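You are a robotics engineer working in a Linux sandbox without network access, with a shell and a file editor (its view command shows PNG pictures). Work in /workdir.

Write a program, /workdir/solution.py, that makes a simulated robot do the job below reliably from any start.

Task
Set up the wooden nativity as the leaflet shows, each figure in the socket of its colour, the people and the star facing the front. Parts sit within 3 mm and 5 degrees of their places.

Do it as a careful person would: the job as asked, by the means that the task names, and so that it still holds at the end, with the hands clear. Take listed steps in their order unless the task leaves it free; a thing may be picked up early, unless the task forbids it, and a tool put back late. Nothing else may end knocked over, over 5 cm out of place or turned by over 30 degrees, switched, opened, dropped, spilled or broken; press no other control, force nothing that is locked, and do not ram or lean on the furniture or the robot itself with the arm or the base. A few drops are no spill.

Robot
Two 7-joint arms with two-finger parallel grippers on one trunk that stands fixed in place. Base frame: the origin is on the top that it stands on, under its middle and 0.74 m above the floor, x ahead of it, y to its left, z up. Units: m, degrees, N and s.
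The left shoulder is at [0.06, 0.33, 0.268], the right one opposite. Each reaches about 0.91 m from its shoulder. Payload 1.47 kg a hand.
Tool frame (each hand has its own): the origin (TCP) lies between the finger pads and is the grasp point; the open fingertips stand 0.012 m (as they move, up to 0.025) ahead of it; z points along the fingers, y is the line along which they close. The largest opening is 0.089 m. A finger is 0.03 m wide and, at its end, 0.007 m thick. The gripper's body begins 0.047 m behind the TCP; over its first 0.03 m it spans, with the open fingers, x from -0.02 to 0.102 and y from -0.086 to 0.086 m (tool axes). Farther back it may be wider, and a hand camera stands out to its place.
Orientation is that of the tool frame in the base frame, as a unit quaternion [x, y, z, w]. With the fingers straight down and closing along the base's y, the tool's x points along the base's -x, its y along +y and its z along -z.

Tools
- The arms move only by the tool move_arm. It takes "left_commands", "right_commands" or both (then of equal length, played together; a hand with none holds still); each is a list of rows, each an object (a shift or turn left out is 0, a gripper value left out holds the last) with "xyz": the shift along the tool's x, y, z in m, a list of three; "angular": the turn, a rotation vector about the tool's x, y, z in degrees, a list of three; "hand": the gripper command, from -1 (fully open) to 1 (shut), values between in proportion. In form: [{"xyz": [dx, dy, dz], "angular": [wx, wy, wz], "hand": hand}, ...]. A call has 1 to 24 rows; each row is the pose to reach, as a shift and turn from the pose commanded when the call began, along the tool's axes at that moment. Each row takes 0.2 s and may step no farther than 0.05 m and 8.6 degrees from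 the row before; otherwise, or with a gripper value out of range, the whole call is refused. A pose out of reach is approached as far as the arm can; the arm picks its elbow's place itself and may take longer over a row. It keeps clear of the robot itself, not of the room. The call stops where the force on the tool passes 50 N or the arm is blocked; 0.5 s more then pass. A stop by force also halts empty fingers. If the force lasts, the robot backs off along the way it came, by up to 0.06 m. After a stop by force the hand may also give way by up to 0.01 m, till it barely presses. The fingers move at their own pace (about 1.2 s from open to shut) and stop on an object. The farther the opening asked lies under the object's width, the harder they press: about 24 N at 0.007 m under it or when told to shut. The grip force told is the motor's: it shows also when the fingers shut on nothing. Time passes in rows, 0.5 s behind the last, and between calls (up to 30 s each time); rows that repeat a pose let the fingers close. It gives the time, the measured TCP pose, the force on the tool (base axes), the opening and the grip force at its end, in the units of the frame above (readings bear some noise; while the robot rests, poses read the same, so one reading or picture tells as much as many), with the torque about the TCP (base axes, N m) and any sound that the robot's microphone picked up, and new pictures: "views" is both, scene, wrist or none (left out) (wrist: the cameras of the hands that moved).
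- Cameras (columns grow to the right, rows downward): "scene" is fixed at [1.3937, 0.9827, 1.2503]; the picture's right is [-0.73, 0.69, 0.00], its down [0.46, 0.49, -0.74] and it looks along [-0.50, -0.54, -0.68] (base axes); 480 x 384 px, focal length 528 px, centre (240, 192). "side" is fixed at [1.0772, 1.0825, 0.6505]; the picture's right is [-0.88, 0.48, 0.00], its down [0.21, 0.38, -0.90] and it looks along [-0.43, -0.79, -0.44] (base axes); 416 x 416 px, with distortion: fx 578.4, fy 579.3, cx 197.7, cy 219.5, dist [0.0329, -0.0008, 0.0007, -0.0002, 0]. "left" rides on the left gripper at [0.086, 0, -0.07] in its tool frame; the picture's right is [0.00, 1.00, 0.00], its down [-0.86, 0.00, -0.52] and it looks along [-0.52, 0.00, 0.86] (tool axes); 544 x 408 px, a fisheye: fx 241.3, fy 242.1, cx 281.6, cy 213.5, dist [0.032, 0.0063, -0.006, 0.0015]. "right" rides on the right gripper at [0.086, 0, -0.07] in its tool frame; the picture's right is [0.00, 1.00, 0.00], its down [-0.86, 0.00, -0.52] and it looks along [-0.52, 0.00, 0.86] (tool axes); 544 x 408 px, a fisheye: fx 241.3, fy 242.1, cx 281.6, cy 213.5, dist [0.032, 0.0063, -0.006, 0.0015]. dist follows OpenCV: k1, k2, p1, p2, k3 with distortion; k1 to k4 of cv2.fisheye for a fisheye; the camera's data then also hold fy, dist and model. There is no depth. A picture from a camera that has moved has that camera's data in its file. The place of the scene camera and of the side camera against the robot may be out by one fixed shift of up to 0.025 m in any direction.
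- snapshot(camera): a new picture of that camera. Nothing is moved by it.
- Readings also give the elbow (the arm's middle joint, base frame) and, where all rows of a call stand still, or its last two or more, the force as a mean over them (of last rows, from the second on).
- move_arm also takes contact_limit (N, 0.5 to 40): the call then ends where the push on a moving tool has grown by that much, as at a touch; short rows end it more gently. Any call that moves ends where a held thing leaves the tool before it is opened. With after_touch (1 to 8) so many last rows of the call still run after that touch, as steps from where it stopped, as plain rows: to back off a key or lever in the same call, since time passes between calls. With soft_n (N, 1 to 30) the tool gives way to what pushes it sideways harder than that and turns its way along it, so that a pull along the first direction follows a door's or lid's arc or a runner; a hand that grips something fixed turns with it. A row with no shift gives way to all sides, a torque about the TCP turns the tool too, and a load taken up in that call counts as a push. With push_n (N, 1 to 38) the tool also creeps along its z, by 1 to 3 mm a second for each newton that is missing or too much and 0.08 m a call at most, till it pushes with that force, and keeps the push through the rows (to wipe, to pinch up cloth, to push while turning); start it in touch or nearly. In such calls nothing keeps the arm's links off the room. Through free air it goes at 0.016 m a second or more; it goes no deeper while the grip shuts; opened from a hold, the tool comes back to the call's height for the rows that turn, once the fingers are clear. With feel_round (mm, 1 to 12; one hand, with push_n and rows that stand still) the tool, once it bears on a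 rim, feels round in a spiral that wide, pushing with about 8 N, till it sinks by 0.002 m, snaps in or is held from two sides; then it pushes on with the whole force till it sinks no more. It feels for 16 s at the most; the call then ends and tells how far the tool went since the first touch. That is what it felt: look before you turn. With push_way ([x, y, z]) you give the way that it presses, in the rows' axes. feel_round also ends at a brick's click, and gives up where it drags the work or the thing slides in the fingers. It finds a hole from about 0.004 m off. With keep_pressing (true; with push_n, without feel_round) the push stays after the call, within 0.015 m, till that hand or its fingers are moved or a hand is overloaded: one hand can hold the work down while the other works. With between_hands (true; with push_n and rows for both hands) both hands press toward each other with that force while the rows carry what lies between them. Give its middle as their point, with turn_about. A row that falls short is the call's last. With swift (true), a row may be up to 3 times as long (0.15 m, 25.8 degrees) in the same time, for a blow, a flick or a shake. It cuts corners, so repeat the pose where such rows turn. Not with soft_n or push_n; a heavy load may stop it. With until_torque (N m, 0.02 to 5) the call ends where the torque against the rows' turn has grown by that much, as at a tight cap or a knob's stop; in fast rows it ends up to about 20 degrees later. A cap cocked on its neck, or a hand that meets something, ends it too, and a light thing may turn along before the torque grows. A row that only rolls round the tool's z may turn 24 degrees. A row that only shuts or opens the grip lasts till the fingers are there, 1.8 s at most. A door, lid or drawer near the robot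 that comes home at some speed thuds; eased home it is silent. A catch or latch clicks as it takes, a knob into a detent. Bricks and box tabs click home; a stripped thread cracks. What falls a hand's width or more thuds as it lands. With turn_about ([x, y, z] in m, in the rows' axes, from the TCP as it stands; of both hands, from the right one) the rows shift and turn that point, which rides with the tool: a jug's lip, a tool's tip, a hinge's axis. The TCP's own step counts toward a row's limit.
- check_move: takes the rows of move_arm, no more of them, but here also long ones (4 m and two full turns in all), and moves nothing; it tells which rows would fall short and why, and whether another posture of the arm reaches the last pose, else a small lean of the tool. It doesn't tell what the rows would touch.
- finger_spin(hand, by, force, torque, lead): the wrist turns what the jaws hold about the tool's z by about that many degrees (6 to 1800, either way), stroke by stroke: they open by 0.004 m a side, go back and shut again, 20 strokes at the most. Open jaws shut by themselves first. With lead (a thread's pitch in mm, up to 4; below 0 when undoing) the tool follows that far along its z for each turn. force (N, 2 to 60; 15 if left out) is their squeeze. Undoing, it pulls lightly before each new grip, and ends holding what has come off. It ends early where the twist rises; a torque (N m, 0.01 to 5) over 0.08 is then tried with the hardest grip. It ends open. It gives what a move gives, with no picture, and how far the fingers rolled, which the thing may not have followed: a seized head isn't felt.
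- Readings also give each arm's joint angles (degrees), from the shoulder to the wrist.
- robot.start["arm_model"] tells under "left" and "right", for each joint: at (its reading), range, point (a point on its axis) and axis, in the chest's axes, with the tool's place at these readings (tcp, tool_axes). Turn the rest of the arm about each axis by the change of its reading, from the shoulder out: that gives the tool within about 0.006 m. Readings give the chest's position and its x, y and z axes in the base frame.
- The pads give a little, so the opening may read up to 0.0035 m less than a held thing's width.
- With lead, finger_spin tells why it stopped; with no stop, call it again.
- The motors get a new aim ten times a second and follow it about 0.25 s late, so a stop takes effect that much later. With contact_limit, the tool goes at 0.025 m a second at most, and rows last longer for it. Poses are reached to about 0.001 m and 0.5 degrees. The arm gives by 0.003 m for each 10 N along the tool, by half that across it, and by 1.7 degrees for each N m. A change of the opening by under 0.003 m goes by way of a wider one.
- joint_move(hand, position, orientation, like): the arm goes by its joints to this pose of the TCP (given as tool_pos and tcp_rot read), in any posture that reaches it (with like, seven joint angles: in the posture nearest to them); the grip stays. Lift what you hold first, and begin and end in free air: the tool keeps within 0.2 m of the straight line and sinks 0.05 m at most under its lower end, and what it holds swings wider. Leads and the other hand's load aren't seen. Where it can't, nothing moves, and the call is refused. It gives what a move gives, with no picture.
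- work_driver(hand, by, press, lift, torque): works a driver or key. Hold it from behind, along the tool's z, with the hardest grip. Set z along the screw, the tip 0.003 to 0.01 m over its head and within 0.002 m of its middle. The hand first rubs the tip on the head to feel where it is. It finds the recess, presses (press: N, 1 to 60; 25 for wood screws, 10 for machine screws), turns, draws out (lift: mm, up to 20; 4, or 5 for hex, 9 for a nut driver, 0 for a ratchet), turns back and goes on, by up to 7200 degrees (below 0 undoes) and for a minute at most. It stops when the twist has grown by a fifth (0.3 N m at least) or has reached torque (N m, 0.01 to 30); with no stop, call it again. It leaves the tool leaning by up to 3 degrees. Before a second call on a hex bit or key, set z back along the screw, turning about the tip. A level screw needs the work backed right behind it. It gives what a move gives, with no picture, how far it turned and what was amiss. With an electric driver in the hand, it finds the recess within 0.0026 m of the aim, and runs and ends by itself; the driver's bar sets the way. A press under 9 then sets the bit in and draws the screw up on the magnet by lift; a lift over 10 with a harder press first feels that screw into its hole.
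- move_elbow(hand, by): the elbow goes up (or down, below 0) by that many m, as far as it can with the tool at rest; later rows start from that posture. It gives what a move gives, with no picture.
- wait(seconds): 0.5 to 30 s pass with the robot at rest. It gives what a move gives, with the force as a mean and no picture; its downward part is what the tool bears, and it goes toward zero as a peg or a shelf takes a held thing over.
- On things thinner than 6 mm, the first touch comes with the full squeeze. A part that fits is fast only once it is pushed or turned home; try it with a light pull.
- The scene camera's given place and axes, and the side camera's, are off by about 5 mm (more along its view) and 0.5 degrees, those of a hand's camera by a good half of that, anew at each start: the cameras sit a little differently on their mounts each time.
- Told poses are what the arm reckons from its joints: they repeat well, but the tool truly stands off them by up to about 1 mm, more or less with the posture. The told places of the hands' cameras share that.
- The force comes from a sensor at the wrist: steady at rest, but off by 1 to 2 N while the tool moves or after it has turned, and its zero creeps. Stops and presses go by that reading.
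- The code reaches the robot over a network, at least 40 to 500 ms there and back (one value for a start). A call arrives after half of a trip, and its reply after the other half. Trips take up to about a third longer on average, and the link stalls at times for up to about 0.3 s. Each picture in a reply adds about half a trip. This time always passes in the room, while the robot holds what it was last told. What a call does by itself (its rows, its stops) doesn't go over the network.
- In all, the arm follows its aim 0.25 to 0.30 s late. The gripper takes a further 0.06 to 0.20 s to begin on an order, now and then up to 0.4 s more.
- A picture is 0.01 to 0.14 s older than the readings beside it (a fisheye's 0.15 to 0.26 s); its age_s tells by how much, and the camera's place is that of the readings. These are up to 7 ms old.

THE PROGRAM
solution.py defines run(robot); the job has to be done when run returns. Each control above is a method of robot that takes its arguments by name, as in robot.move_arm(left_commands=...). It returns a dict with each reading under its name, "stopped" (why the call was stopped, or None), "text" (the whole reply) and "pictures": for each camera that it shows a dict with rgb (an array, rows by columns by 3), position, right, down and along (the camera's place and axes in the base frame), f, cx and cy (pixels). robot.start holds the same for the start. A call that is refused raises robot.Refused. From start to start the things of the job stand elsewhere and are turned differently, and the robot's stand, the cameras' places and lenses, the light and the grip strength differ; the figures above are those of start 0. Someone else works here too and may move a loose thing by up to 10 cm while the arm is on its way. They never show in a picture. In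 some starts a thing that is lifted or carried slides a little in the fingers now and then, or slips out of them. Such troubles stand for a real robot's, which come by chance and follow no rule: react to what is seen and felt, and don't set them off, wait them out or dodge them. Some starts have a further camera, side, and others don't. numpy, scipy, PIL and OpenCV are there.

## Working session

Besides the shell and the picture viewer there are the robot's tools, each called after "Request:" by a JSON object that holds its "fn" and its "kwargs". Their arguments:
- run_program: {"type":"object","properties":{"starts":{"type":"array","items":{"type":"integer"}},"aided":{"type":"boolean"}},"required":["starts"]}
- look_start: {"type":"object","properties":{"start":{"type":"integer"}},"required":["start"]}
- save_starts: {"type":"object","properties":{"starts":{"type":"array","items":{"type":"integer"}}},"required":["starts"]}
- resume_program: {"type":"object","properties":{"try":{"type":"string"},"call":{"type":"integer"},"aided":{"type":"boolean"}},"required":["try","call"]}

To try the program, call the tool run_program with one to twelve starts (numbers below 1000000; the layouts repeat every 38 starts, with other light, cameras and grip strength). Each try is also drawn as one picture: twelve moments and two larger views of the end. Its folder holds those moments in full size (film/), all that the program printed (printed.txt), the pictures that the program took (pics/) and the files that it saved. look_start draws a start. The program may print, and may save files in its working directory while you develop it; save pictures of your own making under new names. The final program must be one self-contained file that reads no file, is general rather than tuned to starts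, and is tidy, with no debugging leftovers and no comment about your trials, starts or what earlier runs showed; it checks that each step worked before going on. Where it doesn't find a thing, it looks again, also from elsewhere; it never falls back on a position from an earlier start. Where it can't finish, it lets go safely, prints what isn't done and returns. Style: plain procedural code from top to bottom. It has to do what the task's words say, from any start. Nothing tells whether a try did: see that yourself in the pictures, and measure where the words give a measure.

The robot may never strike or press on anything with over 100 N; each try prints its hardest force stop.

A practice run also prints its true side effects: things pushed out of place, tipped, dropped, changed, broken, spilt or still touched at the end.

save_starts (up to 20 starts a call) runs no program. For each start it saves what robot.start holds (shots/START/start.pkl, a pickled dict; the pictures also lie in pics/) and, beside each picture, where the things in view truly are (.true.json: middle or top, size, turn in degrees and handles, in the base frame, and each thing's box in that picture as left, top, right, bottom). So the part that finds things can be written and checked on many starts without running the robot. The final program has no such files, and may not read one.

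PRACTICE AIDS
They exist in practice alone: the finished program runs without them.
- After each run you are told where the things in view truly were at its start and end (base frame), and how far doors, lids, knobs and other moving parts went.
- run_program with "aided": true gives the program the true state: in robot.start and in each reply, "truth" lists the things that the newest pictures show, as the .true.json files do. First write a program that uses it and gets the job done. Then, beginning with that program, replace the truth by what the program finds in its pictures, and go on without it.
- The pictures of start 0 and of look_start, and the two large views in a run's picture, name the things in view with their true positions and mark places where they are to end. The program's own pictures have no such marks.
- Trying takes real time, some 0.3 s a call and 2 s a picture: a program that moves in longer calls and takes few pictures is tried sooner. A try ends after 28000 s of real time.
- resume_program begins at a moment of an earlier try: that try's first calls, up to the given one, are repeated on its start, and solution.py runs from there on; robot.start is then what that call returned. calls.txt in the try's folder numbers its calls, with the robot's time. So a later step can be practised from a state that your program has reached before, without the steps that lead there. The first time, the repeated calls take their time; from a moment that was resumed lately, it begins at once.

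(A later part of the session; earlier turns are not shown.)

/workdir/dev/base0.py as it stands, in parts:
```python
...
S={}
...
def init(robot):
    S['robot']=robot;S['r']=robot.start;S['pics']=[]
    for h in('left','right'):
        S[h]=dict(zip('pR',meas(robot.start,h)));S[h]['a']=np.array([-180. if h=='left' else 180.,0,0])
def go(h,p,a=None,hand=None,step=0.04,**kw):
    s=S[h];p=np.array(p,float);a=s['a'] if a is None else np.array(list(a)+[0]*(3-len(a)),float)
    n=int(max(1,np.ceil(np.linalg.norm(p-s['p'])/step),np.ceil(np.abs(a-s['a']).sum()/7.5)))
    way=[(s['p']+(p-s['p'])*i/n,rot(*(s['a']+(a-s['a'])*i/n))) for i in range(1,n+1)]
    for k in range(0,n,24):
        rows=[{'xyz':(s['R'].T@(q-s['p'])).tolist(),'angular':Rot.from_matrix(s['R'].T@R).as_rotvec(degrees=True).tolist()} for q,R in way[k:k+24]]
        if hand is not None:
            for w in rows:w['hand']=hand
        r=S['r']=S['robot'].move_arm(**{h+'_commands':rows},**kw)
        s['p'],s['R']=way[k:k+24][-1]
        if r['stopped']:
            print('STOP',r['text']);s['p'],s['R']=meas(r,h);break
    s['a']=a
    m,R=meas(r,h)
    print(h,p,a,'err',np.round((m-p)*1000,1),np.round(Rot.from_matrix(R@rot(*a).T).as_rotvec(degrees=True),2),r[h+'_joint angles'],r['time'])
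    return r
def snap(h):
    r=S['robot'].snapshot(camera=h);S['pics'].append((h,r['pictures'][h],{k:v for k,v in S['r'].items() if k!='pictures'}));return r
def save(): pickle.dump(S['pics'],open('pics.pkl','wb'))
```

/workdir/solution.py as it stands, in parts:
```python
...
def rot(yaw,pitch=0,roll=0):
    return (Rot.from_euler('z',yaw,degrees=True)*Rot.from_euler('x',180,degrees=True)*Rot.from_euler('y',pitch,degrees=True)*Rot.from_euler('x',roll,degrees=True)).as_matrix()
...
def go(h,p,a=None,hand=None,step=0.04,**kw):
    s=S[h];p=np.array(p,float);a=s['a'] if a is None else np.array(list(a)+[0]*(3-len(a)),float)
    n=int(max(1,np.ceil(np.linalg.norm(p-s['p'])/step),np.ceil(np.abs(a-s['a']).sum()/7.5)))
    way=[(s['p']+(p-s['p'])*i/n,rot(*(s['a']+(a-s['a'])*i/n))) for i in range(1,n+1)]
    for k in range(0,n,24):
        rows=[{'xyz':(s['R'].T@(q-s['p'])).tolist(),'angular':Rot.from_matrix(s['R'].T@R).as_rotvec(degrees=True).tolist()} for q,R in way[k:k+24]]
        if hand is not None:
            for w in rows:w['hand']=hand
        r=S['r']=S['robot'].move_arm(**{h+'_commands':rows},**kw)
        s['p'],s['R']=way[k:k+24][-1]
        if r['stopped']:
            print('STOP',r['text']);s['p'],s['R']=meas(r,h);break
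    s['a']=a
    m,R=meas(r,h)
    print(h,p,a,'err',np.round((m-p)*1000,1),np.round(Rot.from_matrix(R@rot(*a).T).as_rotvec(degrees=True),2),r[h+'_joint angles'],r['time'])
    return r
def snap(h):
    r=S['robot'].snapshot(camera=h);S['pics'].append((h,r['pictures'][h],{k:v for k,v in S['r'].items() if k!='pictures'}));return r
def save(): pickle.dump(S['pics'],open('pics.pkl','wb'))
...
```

View /workdir/pics/a.png

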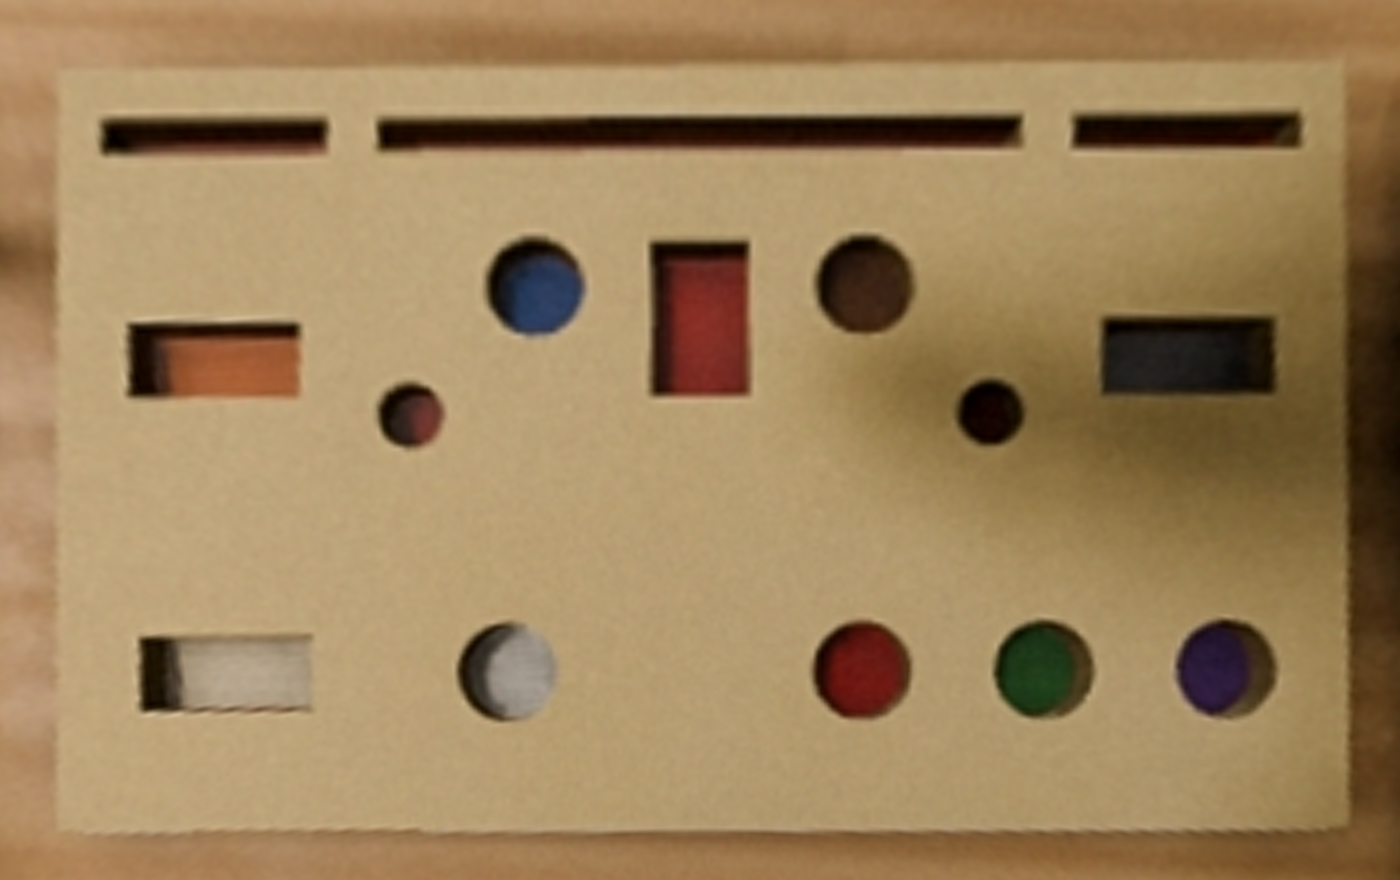

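```bash
cd /workdir; sed -i 's/^    print(h,p,a,/    if np.abs(m-p).max()>0.002: print(h,p,a,/; s/^def snap(h):/def snap(h,tag=""):/; s/S\[.pics.\].append((h,r\[.pictures.\]\[h\],{k:v for k,v in S\[.r.\].items() if k!=.pictures.}))/S["pics"].append((h,r["pictures"][h],{k:v for k,v in S["r"].items() if k!="pictures"},tag,r.get("truth")))/' dev/base0.py
cat dev/base0.py - > solution.py <<'E'
import time
def W(w): return 1-2*w/0.0888
def grip(h,w):
    r=go(h,S[h]['p'],hand=W(w));print('grip',w,r[h+'_grip_width'],r[h+'_finger_force'],r[h+'_wrist_force'],r['time']);return r
def carry(h,a,ya,b,yb,w,top=0.2):
    go(h,[a[0],a[1],top],[ya],hand=W(w+0.02));go(h,a,step=0.025);grip(h,0)
    go(h,[a[0],a[1],top],step=0.025);go(h,[b[0],b[1],top],[yb]);go(h,[b[0],b[1],b[2]+0.006],step=0.025)
    r=go(h,[b[0],b[1],b[2]-0.002],contact_limit=3,step=0.001);grip(h,w+0.02);go(h,[b[0],b[1],top])
def around(h,c,tag,yaws,z,back=0.0,pitch=-25):
    for y in yaws:
        d=np.array([np.cos(np.radians(y)),np.sin(np.radians(y))])
        p=list(np.array(c)+d*back)
        go(h,p+[z+0.09],[y,pitch],hand=-1);go(h,p+[z]);snap(h,tag);go(h,p+[z+0.09])
def run(robot):
    init(robot);t0=time.time()
    C=np.array([0.513,0.065])
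    def calib(h,yaws):
        for y,pt,z,b in zip(yaws,(0,0,0,20,-15,0),(0.2,0.14,0.14,0.15,0.15,0.08),(0.03,0.02,0.02,-0.03,0.06,0.0)):
            d=np.array([np.cos(np.radians(y)),np.sin(np.radians(y))])
            go(h,list(C+d*b)+[z],[y,pt]);snap(h,'cal')
        for w in (0.05,0.024,0.0):
            grip(h,w);snap(h,'finger')
        go(h,list(C)+[0.22],[0],hand=-1)
    go('left',[0.45,0.2,0.3],[0]);calib('left',(0,-100,90,0,-40,0))
    T=[0.535,0.065]
    for tag,p,y in (('purple',[0.513,0.295],0),('mother',[0.513,0.37],0),('angel',[0.4535,0.295],0),('father',[0.462,0.459],23)):
        carry('left',p+[0.056],0,T+[0.068],-y,0.024 if tag!='angel' else 0.03)
        around('left',T,tag,(0,-90,-170) if tag in('purple','angel') else (0,-90),0.07,-0.015)
        go('left',[T[0]-0.07,T[1],0.125],[0]);snap('left',tag)
        go('left',T+[0.2],[0])
        carry('left',T+[0.068],0,p+[0.056],0,0.024 if tag!='angel' else 0.03)
    for tag,y in (('ox',0.295),('donkey',0.37),('llama',0.445)):
        around('left',[0.573,y],tag,(0,),0.055,0.035,-20)
        go('left',[0.50,y,0.115],[0]);snap('left',tag)
    go('left',[0.6,0.41,0.115],[0]);snap('left','baby')
    go('left',[0.62,0.41,0.115],[0]);go('left',[0.62,0.41,0.04],[0]);snap('left','baby');go('left',[0.62,0.41,0.14],[0])
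    around('left',[0.645,0.41],'baby',(-90,),0.04,0.0,-20)
    around('left',[0.685,0.215],'manger',(-45,-135),0.04,0.0,-20)
    go('left',[0.45,0.4,0.3],[0])
    print('t',time.time()-t0)
    go('right',[0.5,-0.3,0.3],[0]);calib('right',(0,-90,100,0,40,0))
    for tag,p,y,z,w,zz,back in (('star',[0.509,-0.151],31,0.040,0.017,0.055,-0.03),('fence',[0.478,-0.217],90,0.065,0.008,0.07,0.0),('post',[0.453,-0.377],0,0.11,0.016,0.11,0.03),('gable',[0.351,-0.26],99,0.04,0.018,0.07,0.04)):
        dz=0.02 if tag=='gable' else 0.012
        yb=0 if tag=='post' else -90 if tag in ('gable','star') else 90
        carry('right',p+[z],y,T+[z+dz],yb,w,0.26)
        around('right',T,tag,(0,90,170) if tag=='star' else (0,),zz,back)
        if tag=='gable': around('right',T,tag,(90,),0.085,0.04,-10)
        go('right',[T[0]-0.07,T[1],0.2],[0]);go('right',[T[0]-0.07,T[1],zz+0.03],[0]);snap('right',tag);go('right',[T[0]-0.07,T[1],0.2],[0])
        carry('right',T+[z+dz],yb,p+[z],y,w,0.26)
    go('right',[0.6,-0.43,0.2],[-90,-25]);go('right',[0.6,-0.43,0.04]);snap('right','roof');go('right',[0.6,-0.43,0.2])
    go('right',[0.55,-0.266,0.1],[0]);snap('right','roof');go('right',[0.55,-0.266,0.11],[0,-30]);snap('right','wall');go('right',[0.55,-0.266,0.25],[0])
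    go('right',[0.52,-0.06,0.15],[0],hand=-1)
    go('left',[0.52,0.16,0.29],[90,-59],hand=-1);snap('left','hand')
    go('right',[0.52,-0.06,0.15],[-90]);snap('left','hand')
    grip('right',0.02);snap('left','hand')
    print('t',time.time()-t0)
    save()
E
```

```text
(no output)
```

Request:
{"fn": "run_program", "kwargs": {"starts": [0], "aided": true}}

```text
start 0: the program crashed; ended at 313 s after 181 calls; force stops 0; side effects: wj nativity leaflet is still touched; picture: runs/004_start0/film.png
truly, at the start (base frame, m): nativity plinth middle [0.513, 0.065, 0.01], turned 90.0 degrees; painted back wall middle [0.428, -0.267, 0.057], turned 90.0 degrees; little fence middle [0.478, -0.317, 0.036], turned 90.0 degrees; stable post middle [0.453, -0.377, 0.066], turned 90.0 degrees; little fence middle [0.478, -0.217, 0.036], turned 90.0 degrees; stable post middle [0.452, -0.157, 0.066], turned 90.0 degrees; straw roof middle [0.615, -0.266, 0.031], turned 90.0 degrees; flowered gable middle [0.351, -0.26, 0.027], turned -81.0 degrees; gilt star middle [0.509, -0.151, 0.03], turned -59.0 degrees; mother figure middle [0.513, 0.37, 0.042], turned 90.0 degrees; father figure middle [0.462, 0.459, 0.042], turned 113.0 degrees; angel figure middle [0.452, 0.295, 0.042], turned 90.0 degrees; red king figure middle [0.529, 0.444, 0.042], turned 87.0 degrees; green king figure middle [0.453, 0.37, 0.042], turned 90.0 degrees; purple king figure middle [0.513, 0.295, 0.042], turned 90.0 degrees; llama figure middle [0.573, 0.447, 0.044], turned 90.0 degrees
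truly, at the end (base frame, m): nativity plinth middle [0.513, 0.065, 0.01], turned 90.0 degrees; painted back wall middle [0.428, -0.267, 0.057], turned 90.0 degrees; little fence middle [0.478, -0.317, 0.036], turned 90.0 degrees; stable post middle [0.453, -0.377, 0.066], turned 90.0 degrees; little fence middle [0.478, -0.217, 0.036], turned 90.0 degrees; stable post middle [0.452, -0.157, 0.066], turned 90.0 degrees; straw roof middle [0.615, -0.266, 0.031], turned 90.0 degrees; flowered gable middle [0.351, -0.26, 0.027], turned -81.0 degrees; gilt star middle [0.509, -0.151, 0.03], turned -59.0 degrees; mother figure middle [0.513, 0.371, 0.042], turned 90.0 degrees; father figure middle [0.463, 0.461, 0.042], turned 90.0 degrees; angel figure middle [0.452, 0.298, 0.042], turned 90.0 degrees; red king figure middle [0.529, 0.444, 0.042], turned 87.0 degrees; green king figure middle [0.453, 0.37, 0.042], turned 90.0 degrees; purple king figure middle [0.511, 0.296, 0.042], turned 93.0 degrees; llama figure middle [0.573, 0.447, 0.044], turned 90.0 degrees
nk or arm so far: 56 N
stops so far: 3
stopped in row 1 (left hand): the arm was blocked (upper arm on something outside); the commanded pose is now the measured one
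left [0.685 0.215 0.13 ] [-45. -20.   0.] err [-0.4 16.8 10. ] [-0.21 -1.42 -4.03] [27.5, 57.6, -32.0, 49.1, 13.3, 91.8, -44.4] 311.8
STOP time: 312.8
left_tool_pos: [0.6859, 0.2293, 0.1444]
left_tcp_rot: [0.895, -0.416, -0.142, -0.073]
left_wrist_force: [0.0, 0.0, -0.4]
left_torque: [-0.01, 0.04, -0.02]
left_grip_width: 0.0888
left_finger_force: 0.0
left_joint angles: [27.2, 57.5, -31.5, 48.3, 13.0, 92.2, -45.0]
left_elbow: [0.314, 0.2298, 0.3882]
right_tool_pos: [0.6641, -0.3308, 0.2158]
right_tcp_rot: [0.001, 1.0, 0.0, 0.0]
right_wrist_force: [-0.4, -0.5, 0.1]
right_torque: [0.07, -0.06, 0.0]
right_grip_width: 0.0888
right_finger_force: 0.0
right_joint angles: [-40.3, 40.7, 59.2, 80.9, -35.0, 77.9, -160.1]
right_elbow: [0.25, -0.4329, 0.4719]
left joints allow a turn about the tool's z of: [140.0, -230.0]
the left upper arm leant on something, up to 51 N
chest position: [-0.0001, -0.0002, 0.2681]
chest axes: [[1.0, -0.0001, 0.0003], [0.0001, 1.0, 0.0004], [-0.0003, -0.0004, 1.0]]
hardest press of base, trunk or arm so far: 56 N
stops so far: 4
stopped in row 2 (left hand): the arm was blocked (upper arm on something outside); the commanded pose is now the measured one
left [0.685 0.215 0.13 ] [-135.  -20.    0.] err [ 0.9 14.3 14.4] [-1.83 -0.71 85.01] [27.2, 57.5, -31.5, 48.3, 13.0, 92.2, -45.0] 312.8
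Traceback (most recent call last):
  File "solution.py", line 67, in run
    around('left',[0.685,0.215],'manger',(-45,-135),0.04,0.0,-20)
    ~~~~~~^^^^^^^^^^^^^^^^^^^^^^^^^^^^^^^^^^^^^^^^^^^^^^^^^^^^^^^
  File "solution.py", line 42, in around
    go(h,p+[z+0.09],[y,pitch],hand=-1);go(h,p+[z]);snap(h,tag);go(h,p+[z+0.09])
                                       ~~^^^^^^^^^
  File "solution.py", line 19, in go
    r=S['r']=S['robot'].move_arm(**{h+'_commands':rows},**kw)
             ~~~~~~~~~~~~~~~~~~~^^^^^^^^^^^^^^^^^^^^^^^^^^^^^
Refused: row 1 steps farther than a row can; nothing moved
```

```bash
cd /workdir; ls runs; grep -v '^right_\|^left_\|^chest\|joints allow' runs/004*/printed.txt | cut -c1-250 | head -70
```

```text
003_start0
004_start0
grip 0.05 0.05 0.1 [-0.9, 0.1, -0.1] 30.8
grip 0.024 0.0239 0.0 [-0.8, -0.1, 0.0] 32.8
grip 0.0 0.0 18.8 [-0.6, 0.0, 0.2] 34.7
grip 0 0.0232 23.9 [-0.7, 0.2, 0.5] 42.5
STOP time: 50.8
stopped in row 7 (left hand): the force on the tool changed by as much as was asked; the commanded pose now lies on the row's line, as far along as the tool got
left [0.535 0.065 0.066] [0. 0. 0.] err [0.2 0.4 3. ] [ 0.    0.23 -0.23] [59.2, 30.3, -33.2, 109.5, 22.4, 46.9, 13.8] 50.8
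grip 0.044 0.044 0.1 [0.6, 0.1, -0.1] 52.3
grip 0 0.0232 23.6 [0.3, 0.0, 0.1] 85.4
left [0.513 0.295 0.2  ] [0. 0. 0.] err [-2.1 -0.3 -0.2] [-0.11 -0.23  0.23] [46.1, -2.3, -41.2, 123.7, -1.7, 57.8, 6.0] 89.5
STOP time: 94.0
stopped in row 8 (left hand): the force on the tool changed by as much as was asked; the commanded pose now lies on the row's line, as far along as the tool got
left [0.513 0.295 0.054] [0. 0. 0.] err [-0.6  0.   2. ] [-0.11 -0.23  0.23] [43.8, 17.4, -39.0, 131.6, 18.7, 36.0, -9.0] 94.0
grip 0.044 0.044 0.1 [0.0, -0.5, -0.5] 95.6
grip 0 0.0232 23.4 [-0.3, -0.2, -0.4] 102.8
STOP time: 113.5
stopped in row 9 (left hand): the force on the tool changed by as much as was asked; the commanded pose now lies on the row's line, as far along as the tool got
left [0.535 0.065 0.066] [0. 0. 0.] err [-0.4 -0.7  2.7] [0.11 0.   0.  ] [56.8, 29.5, -30.2, 109.7, 20.0, 46.0, 15.8] 113.5
grip 0.044 0.044 0.0 [-0.3, -0.2, 0.0] 115.0
grip 0 0.0232 24.7 [-0.5, -0.3, -0.1] 139.7
STOP time: 148.7
stopped in row 8 (left hand): the force on the tool changed by as much as was asked; the commanded pose now lies on the row's line, as far along as the tool got
grip 0.044 0.044 0.1 [0.5, -0.3, 0.1] 150.2
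grip 0 0.0372 24.2 [0.3, 0.0, 0.5] 157.0
STOP time: 167.4
stopped in row 9 (left hand): the force on the tool changed by as much as was asked; the commanded pose now lies on the row's line, as far along as the tool got
grip 0.05 0.05 0.2 [0.1, -0.2, -0.3] 168.8
grip 0 0.0372 23.3 [-0.1, -0.2, 0.5] 201.7
STOP time: 210.6
stopped in row 8 (left hand): the force on the tool changed by as much as was asked; the commanded pose now lies on the row's line, as far along as the tool got
grip 0.05 0.05 0.1 [-0.2, 0.3, -0.4] 212.1
grip 0 0.0228 23.9 [-0.6, -0.1, -0.1] 219.1
STOP time: 228.6
stopped in row 8 (left hand): the force on the tool changed by as much as was asked; the commanded pose now lies on the row's line, as far along as the tool got
left [0.535 0.065 0.066] [-23.   0.   0.] err [-0.1 -0.5  2.1] [ 0.22 -0.05  0.04] [50.9, 28.1, -23.6, 109.9, 15.1, 45.1, -4.0] 228.6
grip 0.044 0.0444 0.0 [0.2, 0.0, 0.2] 230.1
grip 0 0.0232 23.9 [0.0, 0.0, 0.4] 254.8
STOP time: 264.2
stopped in row 8 (left hand): the force on the tool changed by as much as was asked; the commanded pose now lies on the row's line, as far along as the tool got
left [0.462 0.459 0.054] [0. 0. 0.] err [0.8 0.7 2.2] [-0.11 -0.11 -0.11] [31.5, 13.7, -48.3, 137.9, 18.5, 34.3, -31.6] 264.2
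grip 0.044 0.044 0.0 [0.2, 0.4, 0.1] 265.7
STOP time: 309.2
the left upper arm leant on something, up to 52 N
hardest press of base, trunk or arm so far: 49 N
stops so far: 1
stopped in row 6 (left hand): the arm was blocked (upper arm on something outside); the commanded pose is now the measured one
left [0.685 0.215 0.13 ] [-45. -20.   0.] err [-3.3 23.   5.3] [-0.14 -0.57 -5.64] [27.9, 57.1, -32.4, 51.0, 12.9, 91.0, -46.5] 309.2
STOP time: 310.3
the left upper arm leant on something, up to 57 N
hardest press of base, trunk or arm so far: 56 N
stops so far: 2
stopped in row 2 (left hand): the arm was blocked (upper arm on something outside); the commanded pose is now the measured one
left [0.685 0.215 0.04 ] [-45. -20.   0.] err [-1.4 20.  96. ] [-0.19 -1.14 -4.51] [27.7, 57.4, -32.2, 50.2, 13.1, 91.1, -45.0] 310.3
STOP time: 311.8
the left upper arm leant on something, up to 54 N
hardest press of base, trunk or arm so far: 56 N
stops so far: 3
stopped in row 1 (left hand): the arm was blocked (upper arm on something outside); the commanded pose is now the measured one
left [0.685 0.215 0.13 ] [-45. -20.   0.] err [-0.4 16.8 10. ] [-0.21 -1.42 -4.03] [27.5, 57.6, -32.0, 49.1, 13.3, 91.8, -44.4] 311.8
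STOP time: 312.8
the left upper arm leant on something, up to 51 N
hardest press of base, trunk or arm so far: 56 N
stops so far: 4
stopped in row 2 (left hand): the arm was blocked (upper arm on something outside); the commanded pose is now the measured one
left [0.685 0.215 0.13 ] [-135.  -20.    0.] err [ 0.9 14.3 14.4] [-1.83 -0.71 85.01] [27.2, 57.5, -31.5, 48.3, 13.0, 92.2, -45.0] 312.8
Traceback (most recent call last):
```

```bash
cd /workdir; python3 - <<'E'
s=open('solution.py').read()
a=s.index("    for tag,p,y in (('purple'");b=s.index("    go('left',[0.45,0.4,0.3],[0])")
s=s[:a]+"""    r=robot.joint_move(hand='left',position=[0.6,0.22,0.2],orientation=Rot.from_matrix(rot(0)).as_quat().tolist(),like=[-10,20,25,100,-10,60,0]);print(r['text'])
    S['left'].update(p=np.array([0.6,0.22,0.2]),R=rot(0))
    around('left',[0.685,0.215],'manger',(-135,),0.04,0.0,-20);print(S['r']['left_joint angles'],S['r']['left_elbow'])
    go('left',[0.62,0.215,0.1],[0]);go('left',[0.62,0.215,0.06],[0]);snap('left','manger');print(S['r']['left_joint angles'],S['r']['left_elbow']);go('left',[0.62,0.215,0.2],[0])
    for i in range(4):
        r=go('left',[0.45+0.15*(i%2),0.4-0.4*(i%2),0.25],[0]);print(r['left_joint angles'],r['left_elbow'],r['time'])
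"""+s[b:]
s=s.replace("print('STOP',r['text'])","print('STOP',r['stopped'])").replace("    S['pics'].append","    save();S['pics'].append")
open('solution.py','w').write(s)
E
```

```text
(no output)
```

Request:
{"fn": "run_program", "kwargs": {"starts": [0,38], "aided": true}}

```text
start 0: the program crashed; ended at 281 s after 142 calls; force stops 1, the hardest at 50 N; side effects: wj post0 is still touched; picture: runs/005_start0/film.png
truly, at the start (base frame, m): nativity plinth middle [0.513, 0.065, 0.01], turned 90.0 degrees; painted back wall middle [0.428, -0.267, 0.057], turned 90.0 degrees; little fence middle [0.478, -0.317, 0.036], turned 90.0 degrees; stable post middle [0.453, -0.377, 0.066], turned 90.0 degrees; little fence middle [0.478, -0.217, 0.036], turned 90.0 degrees; stable post middle [0.452, -0.157, 0.066], turned 90.0 degrees; straw roof middle [0.615, -0.266, 0.031], turned 90.0 degrees; flowered gable middle [0.351, -0.26, 0.027], turned -81.0 degrees; gilt star middle [0.509, -0.151, 0.03], turned -59.0 degrees; mother figure middle [0.513, 0.37, 0.042], turned 90.0 degrees; father figure middle [0.462, 0.459, 0.042], turned 113.0 degrees; angel figure middle [0.452, 0.295, 0.042], turned 90.0 degrees; red king figure middle [0.529, 0.444, 0.042], turned 87.0 degrees; green king figure middle [0.453, 0.37, 0.042], turned 90.0 degrees; purple king figure middle [0.513, 0.295, 0.042], turned 90.0 degrees; llama figure middle [0.573, 0.447, 0.044], turned 90.0 degrees
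truly, at the end (base frame, m): nativity plinth middle [0.513, 0.065, 0.01], turned 90.0 degrees; painted back wall middle [0.425, -0.267, 0.057], turned 92.0 degrees; little fence middle [0.477, -0.315, 0.036], turned 92.0 degrees; stable post middle [0.455, -0.377, 0.066], turned 92.0 degrees; little fence middle [0.47, -0.216, 0.036], turned 92.0 degrees; stable post middle [0.447, -0.156, 0.066], turned 92.0 degrees; straw roof middle [0.613, -0.262, 0.031], turned 91.0 degrees; flowered gable middle [0.351, -0.26, 0.027], turned -81.0 degrees; gilt star middle [0.497, 0.063, 0.023], turned 81.0 degrees; mother figure middle [0.513, 0.37, 0.042], turned 90.0 degrees; father figure middle [0.462, 0.459, 0.042], turned 113.0 degrees; angel figure middle [0.452, 0.295, 0.042], turned 90.0 degrees; red king figure middle [0.529, 0.444, 0.042], turned 87.0 degrees; green king figure middle [0.453, 0.37, 0.042], turned 90.0 degrees; purple king figure middle [0.513, 0.295, 0.042], turned 90.0 degrees; llama figure middle [0.573, 0.447, 0.044], turned 90.0 degrees
[-72.8, -50.1, 102.9, 104.9, 49.9, 62.4, 14.9] 264.4
right [0.465 0.065 0.2  ] [0. 0. 0.] err [-9.9  0.2  5. ] [-0.11 -8.83 -0.11] [-68.9, -46.3, 96.6, 102.5, 44.8, 68.4, 17.4] 266.1
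right [0.535 0.065 0.26 ] [0. 0. 0.] err [-19.4   0.1  15.9] [-0.34 -8.83 -0.11] [-85.3, -45.7, 100.2, 82.6, 41.9, 79.7, 17.6] 268.2
right [0.535 0.065 0.122] [0. 0. 0.] err [ 1.8 -0.6 16.7] [-0.34 -8.72 -0.11] [-88.7, -54.5, 109.3, 91.4, 51.0, 65.1, 12.5] 270.2
right [0.535 0.065 0.122] [0. 0. 0.] err [ 1.4 -0.2 16.8] [-0.34 -8.83  0.  ] [-88.6, -54.5, 109.3, 91.5, 51.0, 65.0, 12.5] 271.9
grip 0 0.016 23.4 [0.0, -0.1, -0.3] 271.9
right [0.535 0.065 0.26 ] [0. 0. 0.] err [-19.6  -0.4  16. ] [-0.34 -8.83 -0.11] [-85.2, -45.8, 100.0, 82.6, 42.0, 79.8, 17.5] 274.0
right [ 0.453 -0.377  0.26 ] [0. 0. 0.] err [-19.   -0.3   3.8] [-0.11 -8.83  0.  ] [-58.7, -36.8, 41.9, 136.9, 29.4, 66.1, -31.9] 277.2
right [ 0.453 -0.377  0.116] [0. 0. 0.] err [ 4.9 -0.5  9.3] [-0.23 -9.06  0.  ] [-66.0, -17.6, 60.2, 147.3, 28.1, 35.7, -27.9] 279.2
STOP stopped in row 4 (right hand): the force on the tool changed by as much as was asked; the commanded pose now lies on the row's line, as far along as the tool got
right [ 0.453 -0.377  0.108] [0. 0. 0.] err [ 5.5 -0.5 17.4] [-0.23 -9.18  0.  ] [-65.9, -17.5, 60.1, 147.2, 27.9, 35.5, -27.8] 280.7
Traceback (most recent call last):
  File "solution.py", line 71, in run
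    carry('right',T+[z+dz],yb,p+[z],y,w,0.26)
    ~~~~~^^^^^^^^^^^^^^^^^^^^^^^^^^^^^^^^^^^^
  File "solution.py", line 37, in carry
    r=go(h,[b[0],b[1],b[2]-0.002],contact_limit=3,step=0.001);grip(h,w+0.02);go(h,[b[0],b[1],top])
                                                              ~~~~^^^^^^^^^^
  File "solution.py", line 33, in grip
    r=go(h,S[h]['p'],hand=W(w));print('grip',w,r[h+'_grip_width'],r[h+'_finger_force'],r[h+'_wrist_force'],r['time']);return r
  File "solution.py", line 19, in go
    r=S['r']=S['robot'].move_arm(**{h+'_commands':rows},**kw)
             ~~~~~~~~~~~~~~~~~~~^^^^^^^^^^^^^^^^^^^^^^^^^^^^^
Refused: row 1 steps farther than a row can; nothing moved

start 38: the program crashed; ended at 364 s after 168 calls; force stops 1, the hardest at 50 N; side effects: none; picture: runs/005_start38/film.png
truly, at the start (base frame, m): nativity plinth middle [0.513, 0.065, 0.01], turned 90.0 degrees; painted back wall middle [0.428, -0.267, 0.057], turned 90.0 degrees; little fence middle [0.478, -0.317, 0.036], turned 90.0 degrees; stable post middle [0.453, -0.377, 0.066], turned 90.0 degrees; little fence middle [0.478, -0.217, 0.036], turned 90.0 degrees; stable post middle [0.452, -0.157, 0.066], turned 90.0 degrees; straw roof middle [0.615, -0.266, 0.031], turned 90.0 degrees; flowered gable middle [0.351, -0.26, 0.027], turned -81.0 degrees; gilt star middle [0.509, -0.151, 0.03], turned -59.0 degrees; mother figure middle [0.513, 0.37, 0.042], turned 90.0 degrees; father figure middle [0.462, 0.459, 0.042], turned 113.0 degrees; angel figure middle [0.452, 0.295, 0.042], turned 90.0 degrees; red king figure middle [0.529, 0.444, 0.042], turned 87.0 degrees; green king figure middle [0.453, 0.37, 0.042], turned 90.0 degrees;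 purple king figure middle [0.513, 0.295, 0.042], turned 90.0 degrees; llama figure middle [0.573, 0.447, 0.044], turned 90.0 degrees
truly, at the end (base frame, m): nativity plinth middle [0.513, 0.065, 0.01], turned 90.0 degrees; painted back wall middle [0.427, -0.267, 0.057], turned 90.0 degrees; little fence middle [0.478, -0.317, 0.036], turned 90.0 degrees; stable post middle [0.451, -0.376, 0.066], turned 91.0 degrees; little fence middle [0.478, -0.217, 0.036], turned 90.0 degrees; stable post middle [0.451, -0.157, 0.066], turned 91.0 degrees; straw roof middle [0.615, -0.266, 0.031], turned 90.0 degrees; flowered gable middle [0.535, 0.064, 0.047], turned 90.0 degrees; gilt star middle [0.518, -0.121, 0.01], turned 25.0 degrees; mother figure middle [0.513, 0.37, 0.042], turned 90.0 degrees; father figure middle [0.462, 0.459, 0.042], turned 113.0 degrees; angel figure middle [0.452, 0.295, 0.042], turned 90.0 degrees; red king figure middle [0.529, 0.444, 0.042], turned 87.0 degrees; green king figure middle [0.453, 0.37, 0.042], turned 90.0 degrees; purple king figure middle [0.513, 0.295, 0.042], turned 90.0 degrees; llama figure middle [0.573, 0.447, 0.044], turned 90.0 degrees
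  0. -25.   0.] err [-8.   0.3 13.8] [ -0.44  -3.77 -12.61] [23.9, 65.8, 33.7, 27.5, -13.5, 103.8, 53.5] 343.3
right [0.535 0.105 0.175] [ 90. -10.   0.] err [ 30.9 -39.9  -1.7] [  -8.14    9.87 -101.19] [25.4, 67.0, 31.8, 24.3, -12.5, 105.5, 52.0] 344.4
right [0.535 0.105 0.085] [ 90. -10.   0.] err [ 13.4 -36.7   0.2] [  -8.24    9.96 -101.19] [18.1, 59.0, 30.8, 56.5, -10.0, 83.3, 52.5] 346.1
right [0.535 0.105 0.175] [ 90. -10.   0.] err [ 30.8 -39.5  -1.3] [  -8.14    9.87 -101.19] [25.2, 65.3, 28.9, 27.2, -9.6, 104.0, 51.6] 348.4
right [0.465 0.065 0.2  ] [0. 0. 0.] err [81.3 68.7  2.4] [ -6.59  10.46 -95.05] [37.1, 62.2, 13.4, 25.6, -2.5, 98.6, 139.1] 352.1
right [0.465 0.065 0.1  ] [0. 0. 0.] err [62.7 74.4  4.7] [ -6.46  10.46 -95.06] [35.7, 52.7, 11.6, 59.0, 0.2, 74.6, 138.5] 354.5
right [0.465 0.065 0.2  ] [0. 0. 0.] err [81.1 69.6  3.6] [ -6.45  10.45 -94.97] [37.8, 62.2, 10.6, 25.1, 0.0, 98.7, 138.6] 356.8
right [0.535 0.065 0.26 ] [-90.   0.   0.] err [ 14.8  19.1 -18.9] [ -3.69  11.25 -66.12] [60.9, 68.2, -91.3, 41.8, 82.4, 116.2, 175.4] 360.5
STOP stopped in row 5 (right hand): the arm was blocked (upper arm on something outside); the commanded pose is now the measured one
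right [0.535 0.065 0.06 ] [-90.   0.   0.] err [  1.4  23.3 108. ] [ -2.75  11.68 -66.23] [73.1, 70.0, -85.5, 62.1, 76.3, 105.2, 168.4] 363.2
Traceback (most recent call last):
  File "solution.py", line 71, in run
    carry('right',T+[z+dz],yb,p+[z],y,w,0.26)
    ~~~~~^^^^^^^^^^^^^^^^^^^^^^^^^^^^^^^^^^^^
  File "solution.py", line 35, in carry
    go(h,[a[0],a[1],top],[ya],hand=W(w+0.02));go(h,a,step=0.025);grip(h,0)
                                                                 ~~~~^^^^^
  File "solution.py", line 33, in grip
    r=go(h,S[h]['p'],hand=W(w));print('grip',w,r[h+'_grip_width'],r[h+'_finger_force'],r[h+'_wrist_force'],r['time']);return r
  File "solution.py", line 19, in go
    r=S['r']=S['robot'].move_arm(**{h+'_commands':rows},**kw)
             ~~~~~~~~~~~~~~~~~~~^^^^^^^^^^^^^^^^^^^^^^^^^^^^^
Refused: row 1 steps farther than a row can; nothing moved
```

```bash
cd /workdir; ls runs; grep -v '^right_\|^chest\|joints allow\|^STOP the force' runs/005*/printed.txt | cut -c1-200 | head -70
```

```text
003_start0
004_start0
005_start0
005_start38
runs/005_start0/printed.txt:grip 0.05 0.05 0.1 [-0.9, 0.1, -0.1] 30.8
runs/005_start0/printed.txt:grip 0.024 0.0239 0.0 [-0.8, -0.1, 0.0] 32.8
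runs/005_start0/printed.txt:grip 0.0 0.0 18.8 [-0.6, 0.0, 0.2] 34.7
runs/005_start0/printed.txt:time: 39.0
runs/005_start0/printed.txt:left_tool_pos: [0.5997, 0.2197, 0.2001]
runs/005_start0/printed.txt:left_tcp_rot: [1.0, 0.001, -0.001, -0.001]
runs/005_start0/printed.txt:left_wrist_force: [-0.9, 0.3, -0.2]
runs/005_start0/printed.txt:left_torque: [0.05, -0.32, 0.02]
runs/005_start0/printed.txt:left_grip_width: 0.0888
runs/005_start0/printed.txt:left_finger_force: 0.1
runs/005_start0/printed.txt:left_joint angles: [0.7, 17.2, 12.4, 100.1, -4.1, 63.2, 14.5]
runs/005_start0/printed.txt:left_elbow: [0.1951, 0.3171, 0.533]
runs/005_start0/printed.txt:[-3.6, 33.2, 23.4, 93.5, -39.3, 52.0, -96.1] [0.2621, 0.3221, 0.4871]
runs/005_start0/printed.txt:[3.6, 31.6, 9.2, 103.1, -6.8, 45.7, 16.1] [0.2571, 0.3089, 0.49]
runs/005_start0/printed.txt:[-9.7, -15.0, -0.4, 128.9, -0.1, 66.0, -10.1] [0.035, 0.326, 0.5649] 58.1
runs/005_start0/printed.txt:[19.7, 34.9, 18.6, 66.3, -10.9, 80.4, 36.9] [0.251, 0.2441, 0.4801] 61.1
runs/005_start0/printed.txt:[-9.3, -14.8, -0.6, 128.7, -0.3, 66.0, -9.8] [0.036, 0.3273, 0.5651] 64.9
runs/005_start0/printed.txt:[19.8, 34.6, 18.3, 66.7, -10.6, 80.1, 36.8] [0.2503, 0.2441, 0.481] 68.7
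runs/005_start0/printed.txt:t 81.67010164260864
runs/005_start0/printed.txt:right [0.55896267 0.10356726 0.15      ] [ 40. -15.   0.] err [-5.6 -3.  -0.3] [ 1.66 -2.07 -3.06] [33.5, 71.3, 45.0, 20.5, -39.7, 105.8, 11.4] 99.5
runs/005_start0/printed.txt:right [0.513 0.065 0.08 ] [0. 0. 0.] err [-5.3  1.4 -2.7] [ 1.49 -2.18 -2.98] [5.5, 42.1, 44.4, 96.7, -36.1, 53.5, 66.6] 102.4
runs/005_start0/printed.txt:right [0.513 0.065 0.08 ] [0. 0. 0.] err [-5.2  1.7 -2.7] [ 1.49 -2.06 -2.87] [5.5, 42.1, 44.5, 96.7, -36.1, 53.5, 66.5] 104.4
runs/005_start0/printed.txt:grip 0.05 0.05 0.1 [-0.3, -0.2, 0.0] 104.4
runs/005_start0/printed.txt:right [0.513 0.065 0.08 ] [0. 0. 0.] err [-5.2  1.7 -2.7] [ 1.49 -2.06 -2.87] [5.5, 42.1, 44.5, 96.6, -36.1, 53.5, 66.5] 106.4
runs/005_start0/printed.txt:grip 0.024 0.0239 0.1 [-0.4, -0.1, 0.1] 106.4
runs/005_start0/printed.txt:right [0.513 0.065 0.08 ] [0. 0. 0.] err [-5.2  1.7 -2.8] [ 1.49 -2.06 -2.87] [5.5, 42.1, 44.5, 96.7, -36.1, 53.5, 66.5] 108.2
runs/005_start0/printed.txt:grip 0.0 0.0 18.9 [-0.3, -0.2, 0.1] 108.2
runs/005_start0/printed.txt:right [0.513 0.065 0.22 ] [0. 0. 0.] err [-11.   -2.4  -2.8] [ 1.61 -2.29 -3.1 ] [1.0, 31.4, 52.7, 89.9, -27.1, 69.0, 61.4] 110.2
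runs/005_start0/printed.txt:right [ 0.509 -0.151  0.26 ] [31.  0.  0.] err [-23.5  -2.5  -9.3] [ 1.89 -2.09 -3.21] [-43.2, -10.2, 61.9, 118.7, 11.1, 63.8, -14.1] 112.2
runs/005_start0/printed.txt:STOP stopped in row 9 (right hand): the force on the tool passed its limit at 50 N (the readings are from after the stop); the commanded pose is now the measured one
runs/005_start0/printed.txt:right [ 0.509 -0.151  0.04 ] [31.  0.  0.] err [-15.5   4.    3.6] [ 1.59 -1.46 -3.34] [-26.8, 25.9, 48.9, 128.8, -32.3, 35.8, 17.8] 114.9
runs/005_start0/printed.txt:grip 0 0.0293 24.0 [-0.9, -2.0, 4.5] 115.9
runs/005_start0/printed.txt:right [0.535 0.065 0.26 ] [-90.   0.   0.] err [-2.2  0.  -0.7] [ 0.08 -0.24  0.16] [12.6, 34.6, 41.3, 72.0, -22.5, 81.0, 141.9] 122.7
runs/005_start0/printed.txt:STOP stopped in row 5 (right hand): the force on the tool changed by as much as was asked; the commanded pose now lies on the row's line, as far along as the tool got
runs/005_start0/printed.txt:right [0.535 0.065 0.05 ] [-90.   0.   0.] err [-1.  -0.9  6.1] [ 0.   -0.16  0.16] [13.1, 45.3, 34.6, 89.0, -29.7, 55.0, 146.9] 127.1
runs/005_start0/printed.txt:grip 0.037000000000000005 0.0368 0.1 [0.1, -0.1, 0.0] 128.6
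runs/005_start0/printed.txt:right [0.535 0.065 0.052] [-90.   0.   0.] err [ 5.9 -1.1  7.1] [-0.32 -0.32 -0.32] [16.5, 44.6, 30.1, 87.4, -26.0, 55.1, 144.9] 167.0
runs/005_start0/printed.txt:grip 0 0.0 19.4 [0.2, 0.0, 0.3] 168.6
runs/005_start0/printed.txt:grip 0.037000000000000005 0.0368 0.0 [0.7, 0.4, 0.2] 182.1
runs/005_start0/printed.txt:right [ 0.478 -0.217  0.065] [90.  0.  0.] err [1.2 1.  3.9] [-0.24  0.41  0.16] [-31.8, 13.2, 46.6, 135.0, -16.1, 37.4, -63.0] 188.9
runs/005_start0/printed.txt:right [ 0.478 -0.217  0.065] [90.  0.  0.] err [-2.5  1.4  4.9] [-0.24  1.7   0.32] [-32.0, 13.3, 47.1, 134.4, -15.3, 39.2, -63.8] 190.5
runs/005_start0/printed.txt:grip 0 0.0092 24.2 [-7.5, -1.7, 16.9] 190.5
runs/005_start0/printed.txt:STOP stopped in row 5 (right hand): the force on the tool changed by as much as was asked; the commanded pose now lies on the row's line, as far along as the tool got
runs/005_start0/printed.txt:right [0.535 0.065 0.075] [90.  0.  0.] err [-0.3  0.7  7. ] [-0.   -0.16  0.  ] [6.8, 47.2, 44.9, 87.0, -36.3, 61.0, -29.5] 199.6
runs/005_start0/printed.txt:grip 0.028 0.028 0.0 [-0.1, -0.1, -0.1] 201.2
runs/005_start0/printed.txt:grip 0 0.008 23.8 [0.0, 0.0, -0.2] 222.6
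runs/005_start0/printed.txt:right [ 0.478 -0.217  0.071] [90.  0.  0.] err [0.8 0.4 3.2] [ 0.08  0.08 -0.16] [-40.4, 14.3, 55.2, 135.0, -18.8, 38.3, -60.9] 229.8
runs/005_start0/printed.txt:STOP stopped in row 2 (right hand): the force on the tool changed by as much as was asked; the commanded pose now lies on the row's line, as far along as the tool got
runs/005_start0/printed.txt:right [ 0.478 -0.217  0.063] [90.  0.  0.] err [ 0.5  0.3 11.2] [ 0.08  0.08 -0.16] [-40.4, 14.1, 55.2, 135.1, -18.6, 38.3, -61.1] 231.1
runs/005_start0/printed.txt:grip 0.028 0.028 0.1 [0.1, 0.3, 0.1] 232.6
runs/005_start0/printed.txt:grip 0 0.016 24.1 [-0.1, 0.2, 0.1] 241.4
runs/005_start0/printed.txt:STOP stopped in row 9 (right hand): the force on the tool changed by as much as was asked; the commanded pose now lies on the row's line, as far along as the tool got
runs/005_start0/printed.txt:right [0.535 0.065 0.12 ] [0. 0. 0.] err [-1.1 -0.4  2. ] [0.   0.11 0.11] [-98.8, -52.2, 118.7, 84.4, 47.0, 71.5, 14.1] 251.7
runs/005_start0/printed.txt:grip 0.036000000000000004 0.0356 0.0 [-0.1, 0.0, -0.1] 253.2
runs/005_start0/printed.txt:right [0.565 0.065 0.2  ] [  0. -25.   0.] err [-10.6  -0.9  20.5] [ 0.05 -8.67  0.22] [-137.7, -65.2, 132.4, 20.3, 51.1, 114.7, 29.5] 256.4
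runs/005_start0/printed.txt:right [0.565 0.065 0.11 ] [  0. -25.   0.] err [ 3.2 -0.1 21.9] [ 0.05 -8.56  0.22] [-128.0, -65.9, 128.0, 41.5, 51.8, 101.5, 20.5] 258.6
runs/005_start0/printed.txt:right [0.565 0.065 0.2  ] [  0. -25.   0.] err [-10.8   0.2  20.1] [ 0.05 -8.67  0.22] [-137.3, -65.3, 130.8, 20.7, 52.5, 114.7, 29.2] 261.2
runs/005_start0/printed.txt:right [0.465 0.065 0.2  ] [0. 0. 0.] err [-10.1  -0.2   4.8] [-0.11 -8.72 -0.11] [-68.8, -46.6, 96.4, 102.5, 45.1, 68.5, 17.2] 263.2
runs/005_start0/printed.txt:right [0.465 0.065 0.14 ] [0. 0. 0.] err [-0.1 -0.1  5.6] [-0.23 -8.72 -0.23] [-72.8, -50.1, 102.9, 104.9, 49.9, 62.4, 14.9] 264.4
runs/005_start0/printed.txt:right [0.465 0.065 0.2  ] [0. 0. 0.] err [-9.9  0.2  5. ] [-0.11 -8.83 -0.11] [-68.9, -46.3, 96.6, 102.5, 44.8, 68.4, 17.4] 266.1
runs/005_start0/printed.txt:right [0.535 0.065 0.26 ] [0. 0. 0.] err [-19.4   0.1  15.9] [-0.34 -8.83 -0.11] [-85.3, -45.7, 100.2, 82.6, 41.9, 79.7, 17.6] 268.2
runs/005_start0/printed.txt:right [0.535 0.065 0.122] [0. 0. 0.] err [ 1.8 -0.6 16.7] [-0.34 -8.72 -0.11] [-88.7, -54.5, 109.3, 91.4, 51.0, 65.1, 12.5] 270.2
runs/005_start0/printed.txt:right [0.535 0.065 0.122] [0. 0. 0.] err [ 1.4 -0.2 16.8] [-0.34 -8.83  0.  ] [-88.6, -54.5, 109.3, 91.5, 51.0, 65.0, 12.5] 271.9
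runs/005_start0/printed.txt:grip 0 0.016 23.4 [0.0, -0.1, -0.3] 271.9
runs/005_start0/printed.txt:right [0.535 0.065 0.26 ] [0. 0. 0.] err [-19.6  -0.4  16. ] [-0.34 -8.83 -0.11] [-85.2, -45.8, 100.0, 82.6, 42.0, 79.8, 17.5] 274.0
runs/005_start0/printed.txt:right [ 0.453 -0.377  0.26 ] [0. 0. 0.] err [-19.   -0.3   3.8] [-0.11 -8.83  0.  ] [-58.7, -36.8, 41.9, 136.9, 29.4, 66.1, -31.9] 277.2
runs/005_start0/printed.txt:right [ 0.453 -0.377  0.116] [0. 0. 0.] err [ 4.9 -0.5  9.3] [-0.23 -9.06  0.  ] [-66.0, -17.6, 60.2, 147.3, 28.1, 35.7, -27.9] 279.2
runs/005_start0/printed.txt:STOP stopped in row 4 (right hand): the force on the tool changed by as much as was asked; the commanded pose now lies on the row's line, as far along as the tool got
runs/005_start0/printed.txt:right [ 0.453 -0.377  0.108] [0. 0. 0.] err [ 5.5 -0.5 17.4] [-0.23 -9.18  0.  ] [-65.9, -17.5, 60.1, 147.2, 27.9, 35.5, -27.8] 280.7
runs/005_start0/printed.txt:Traceback (most recent call last):
```

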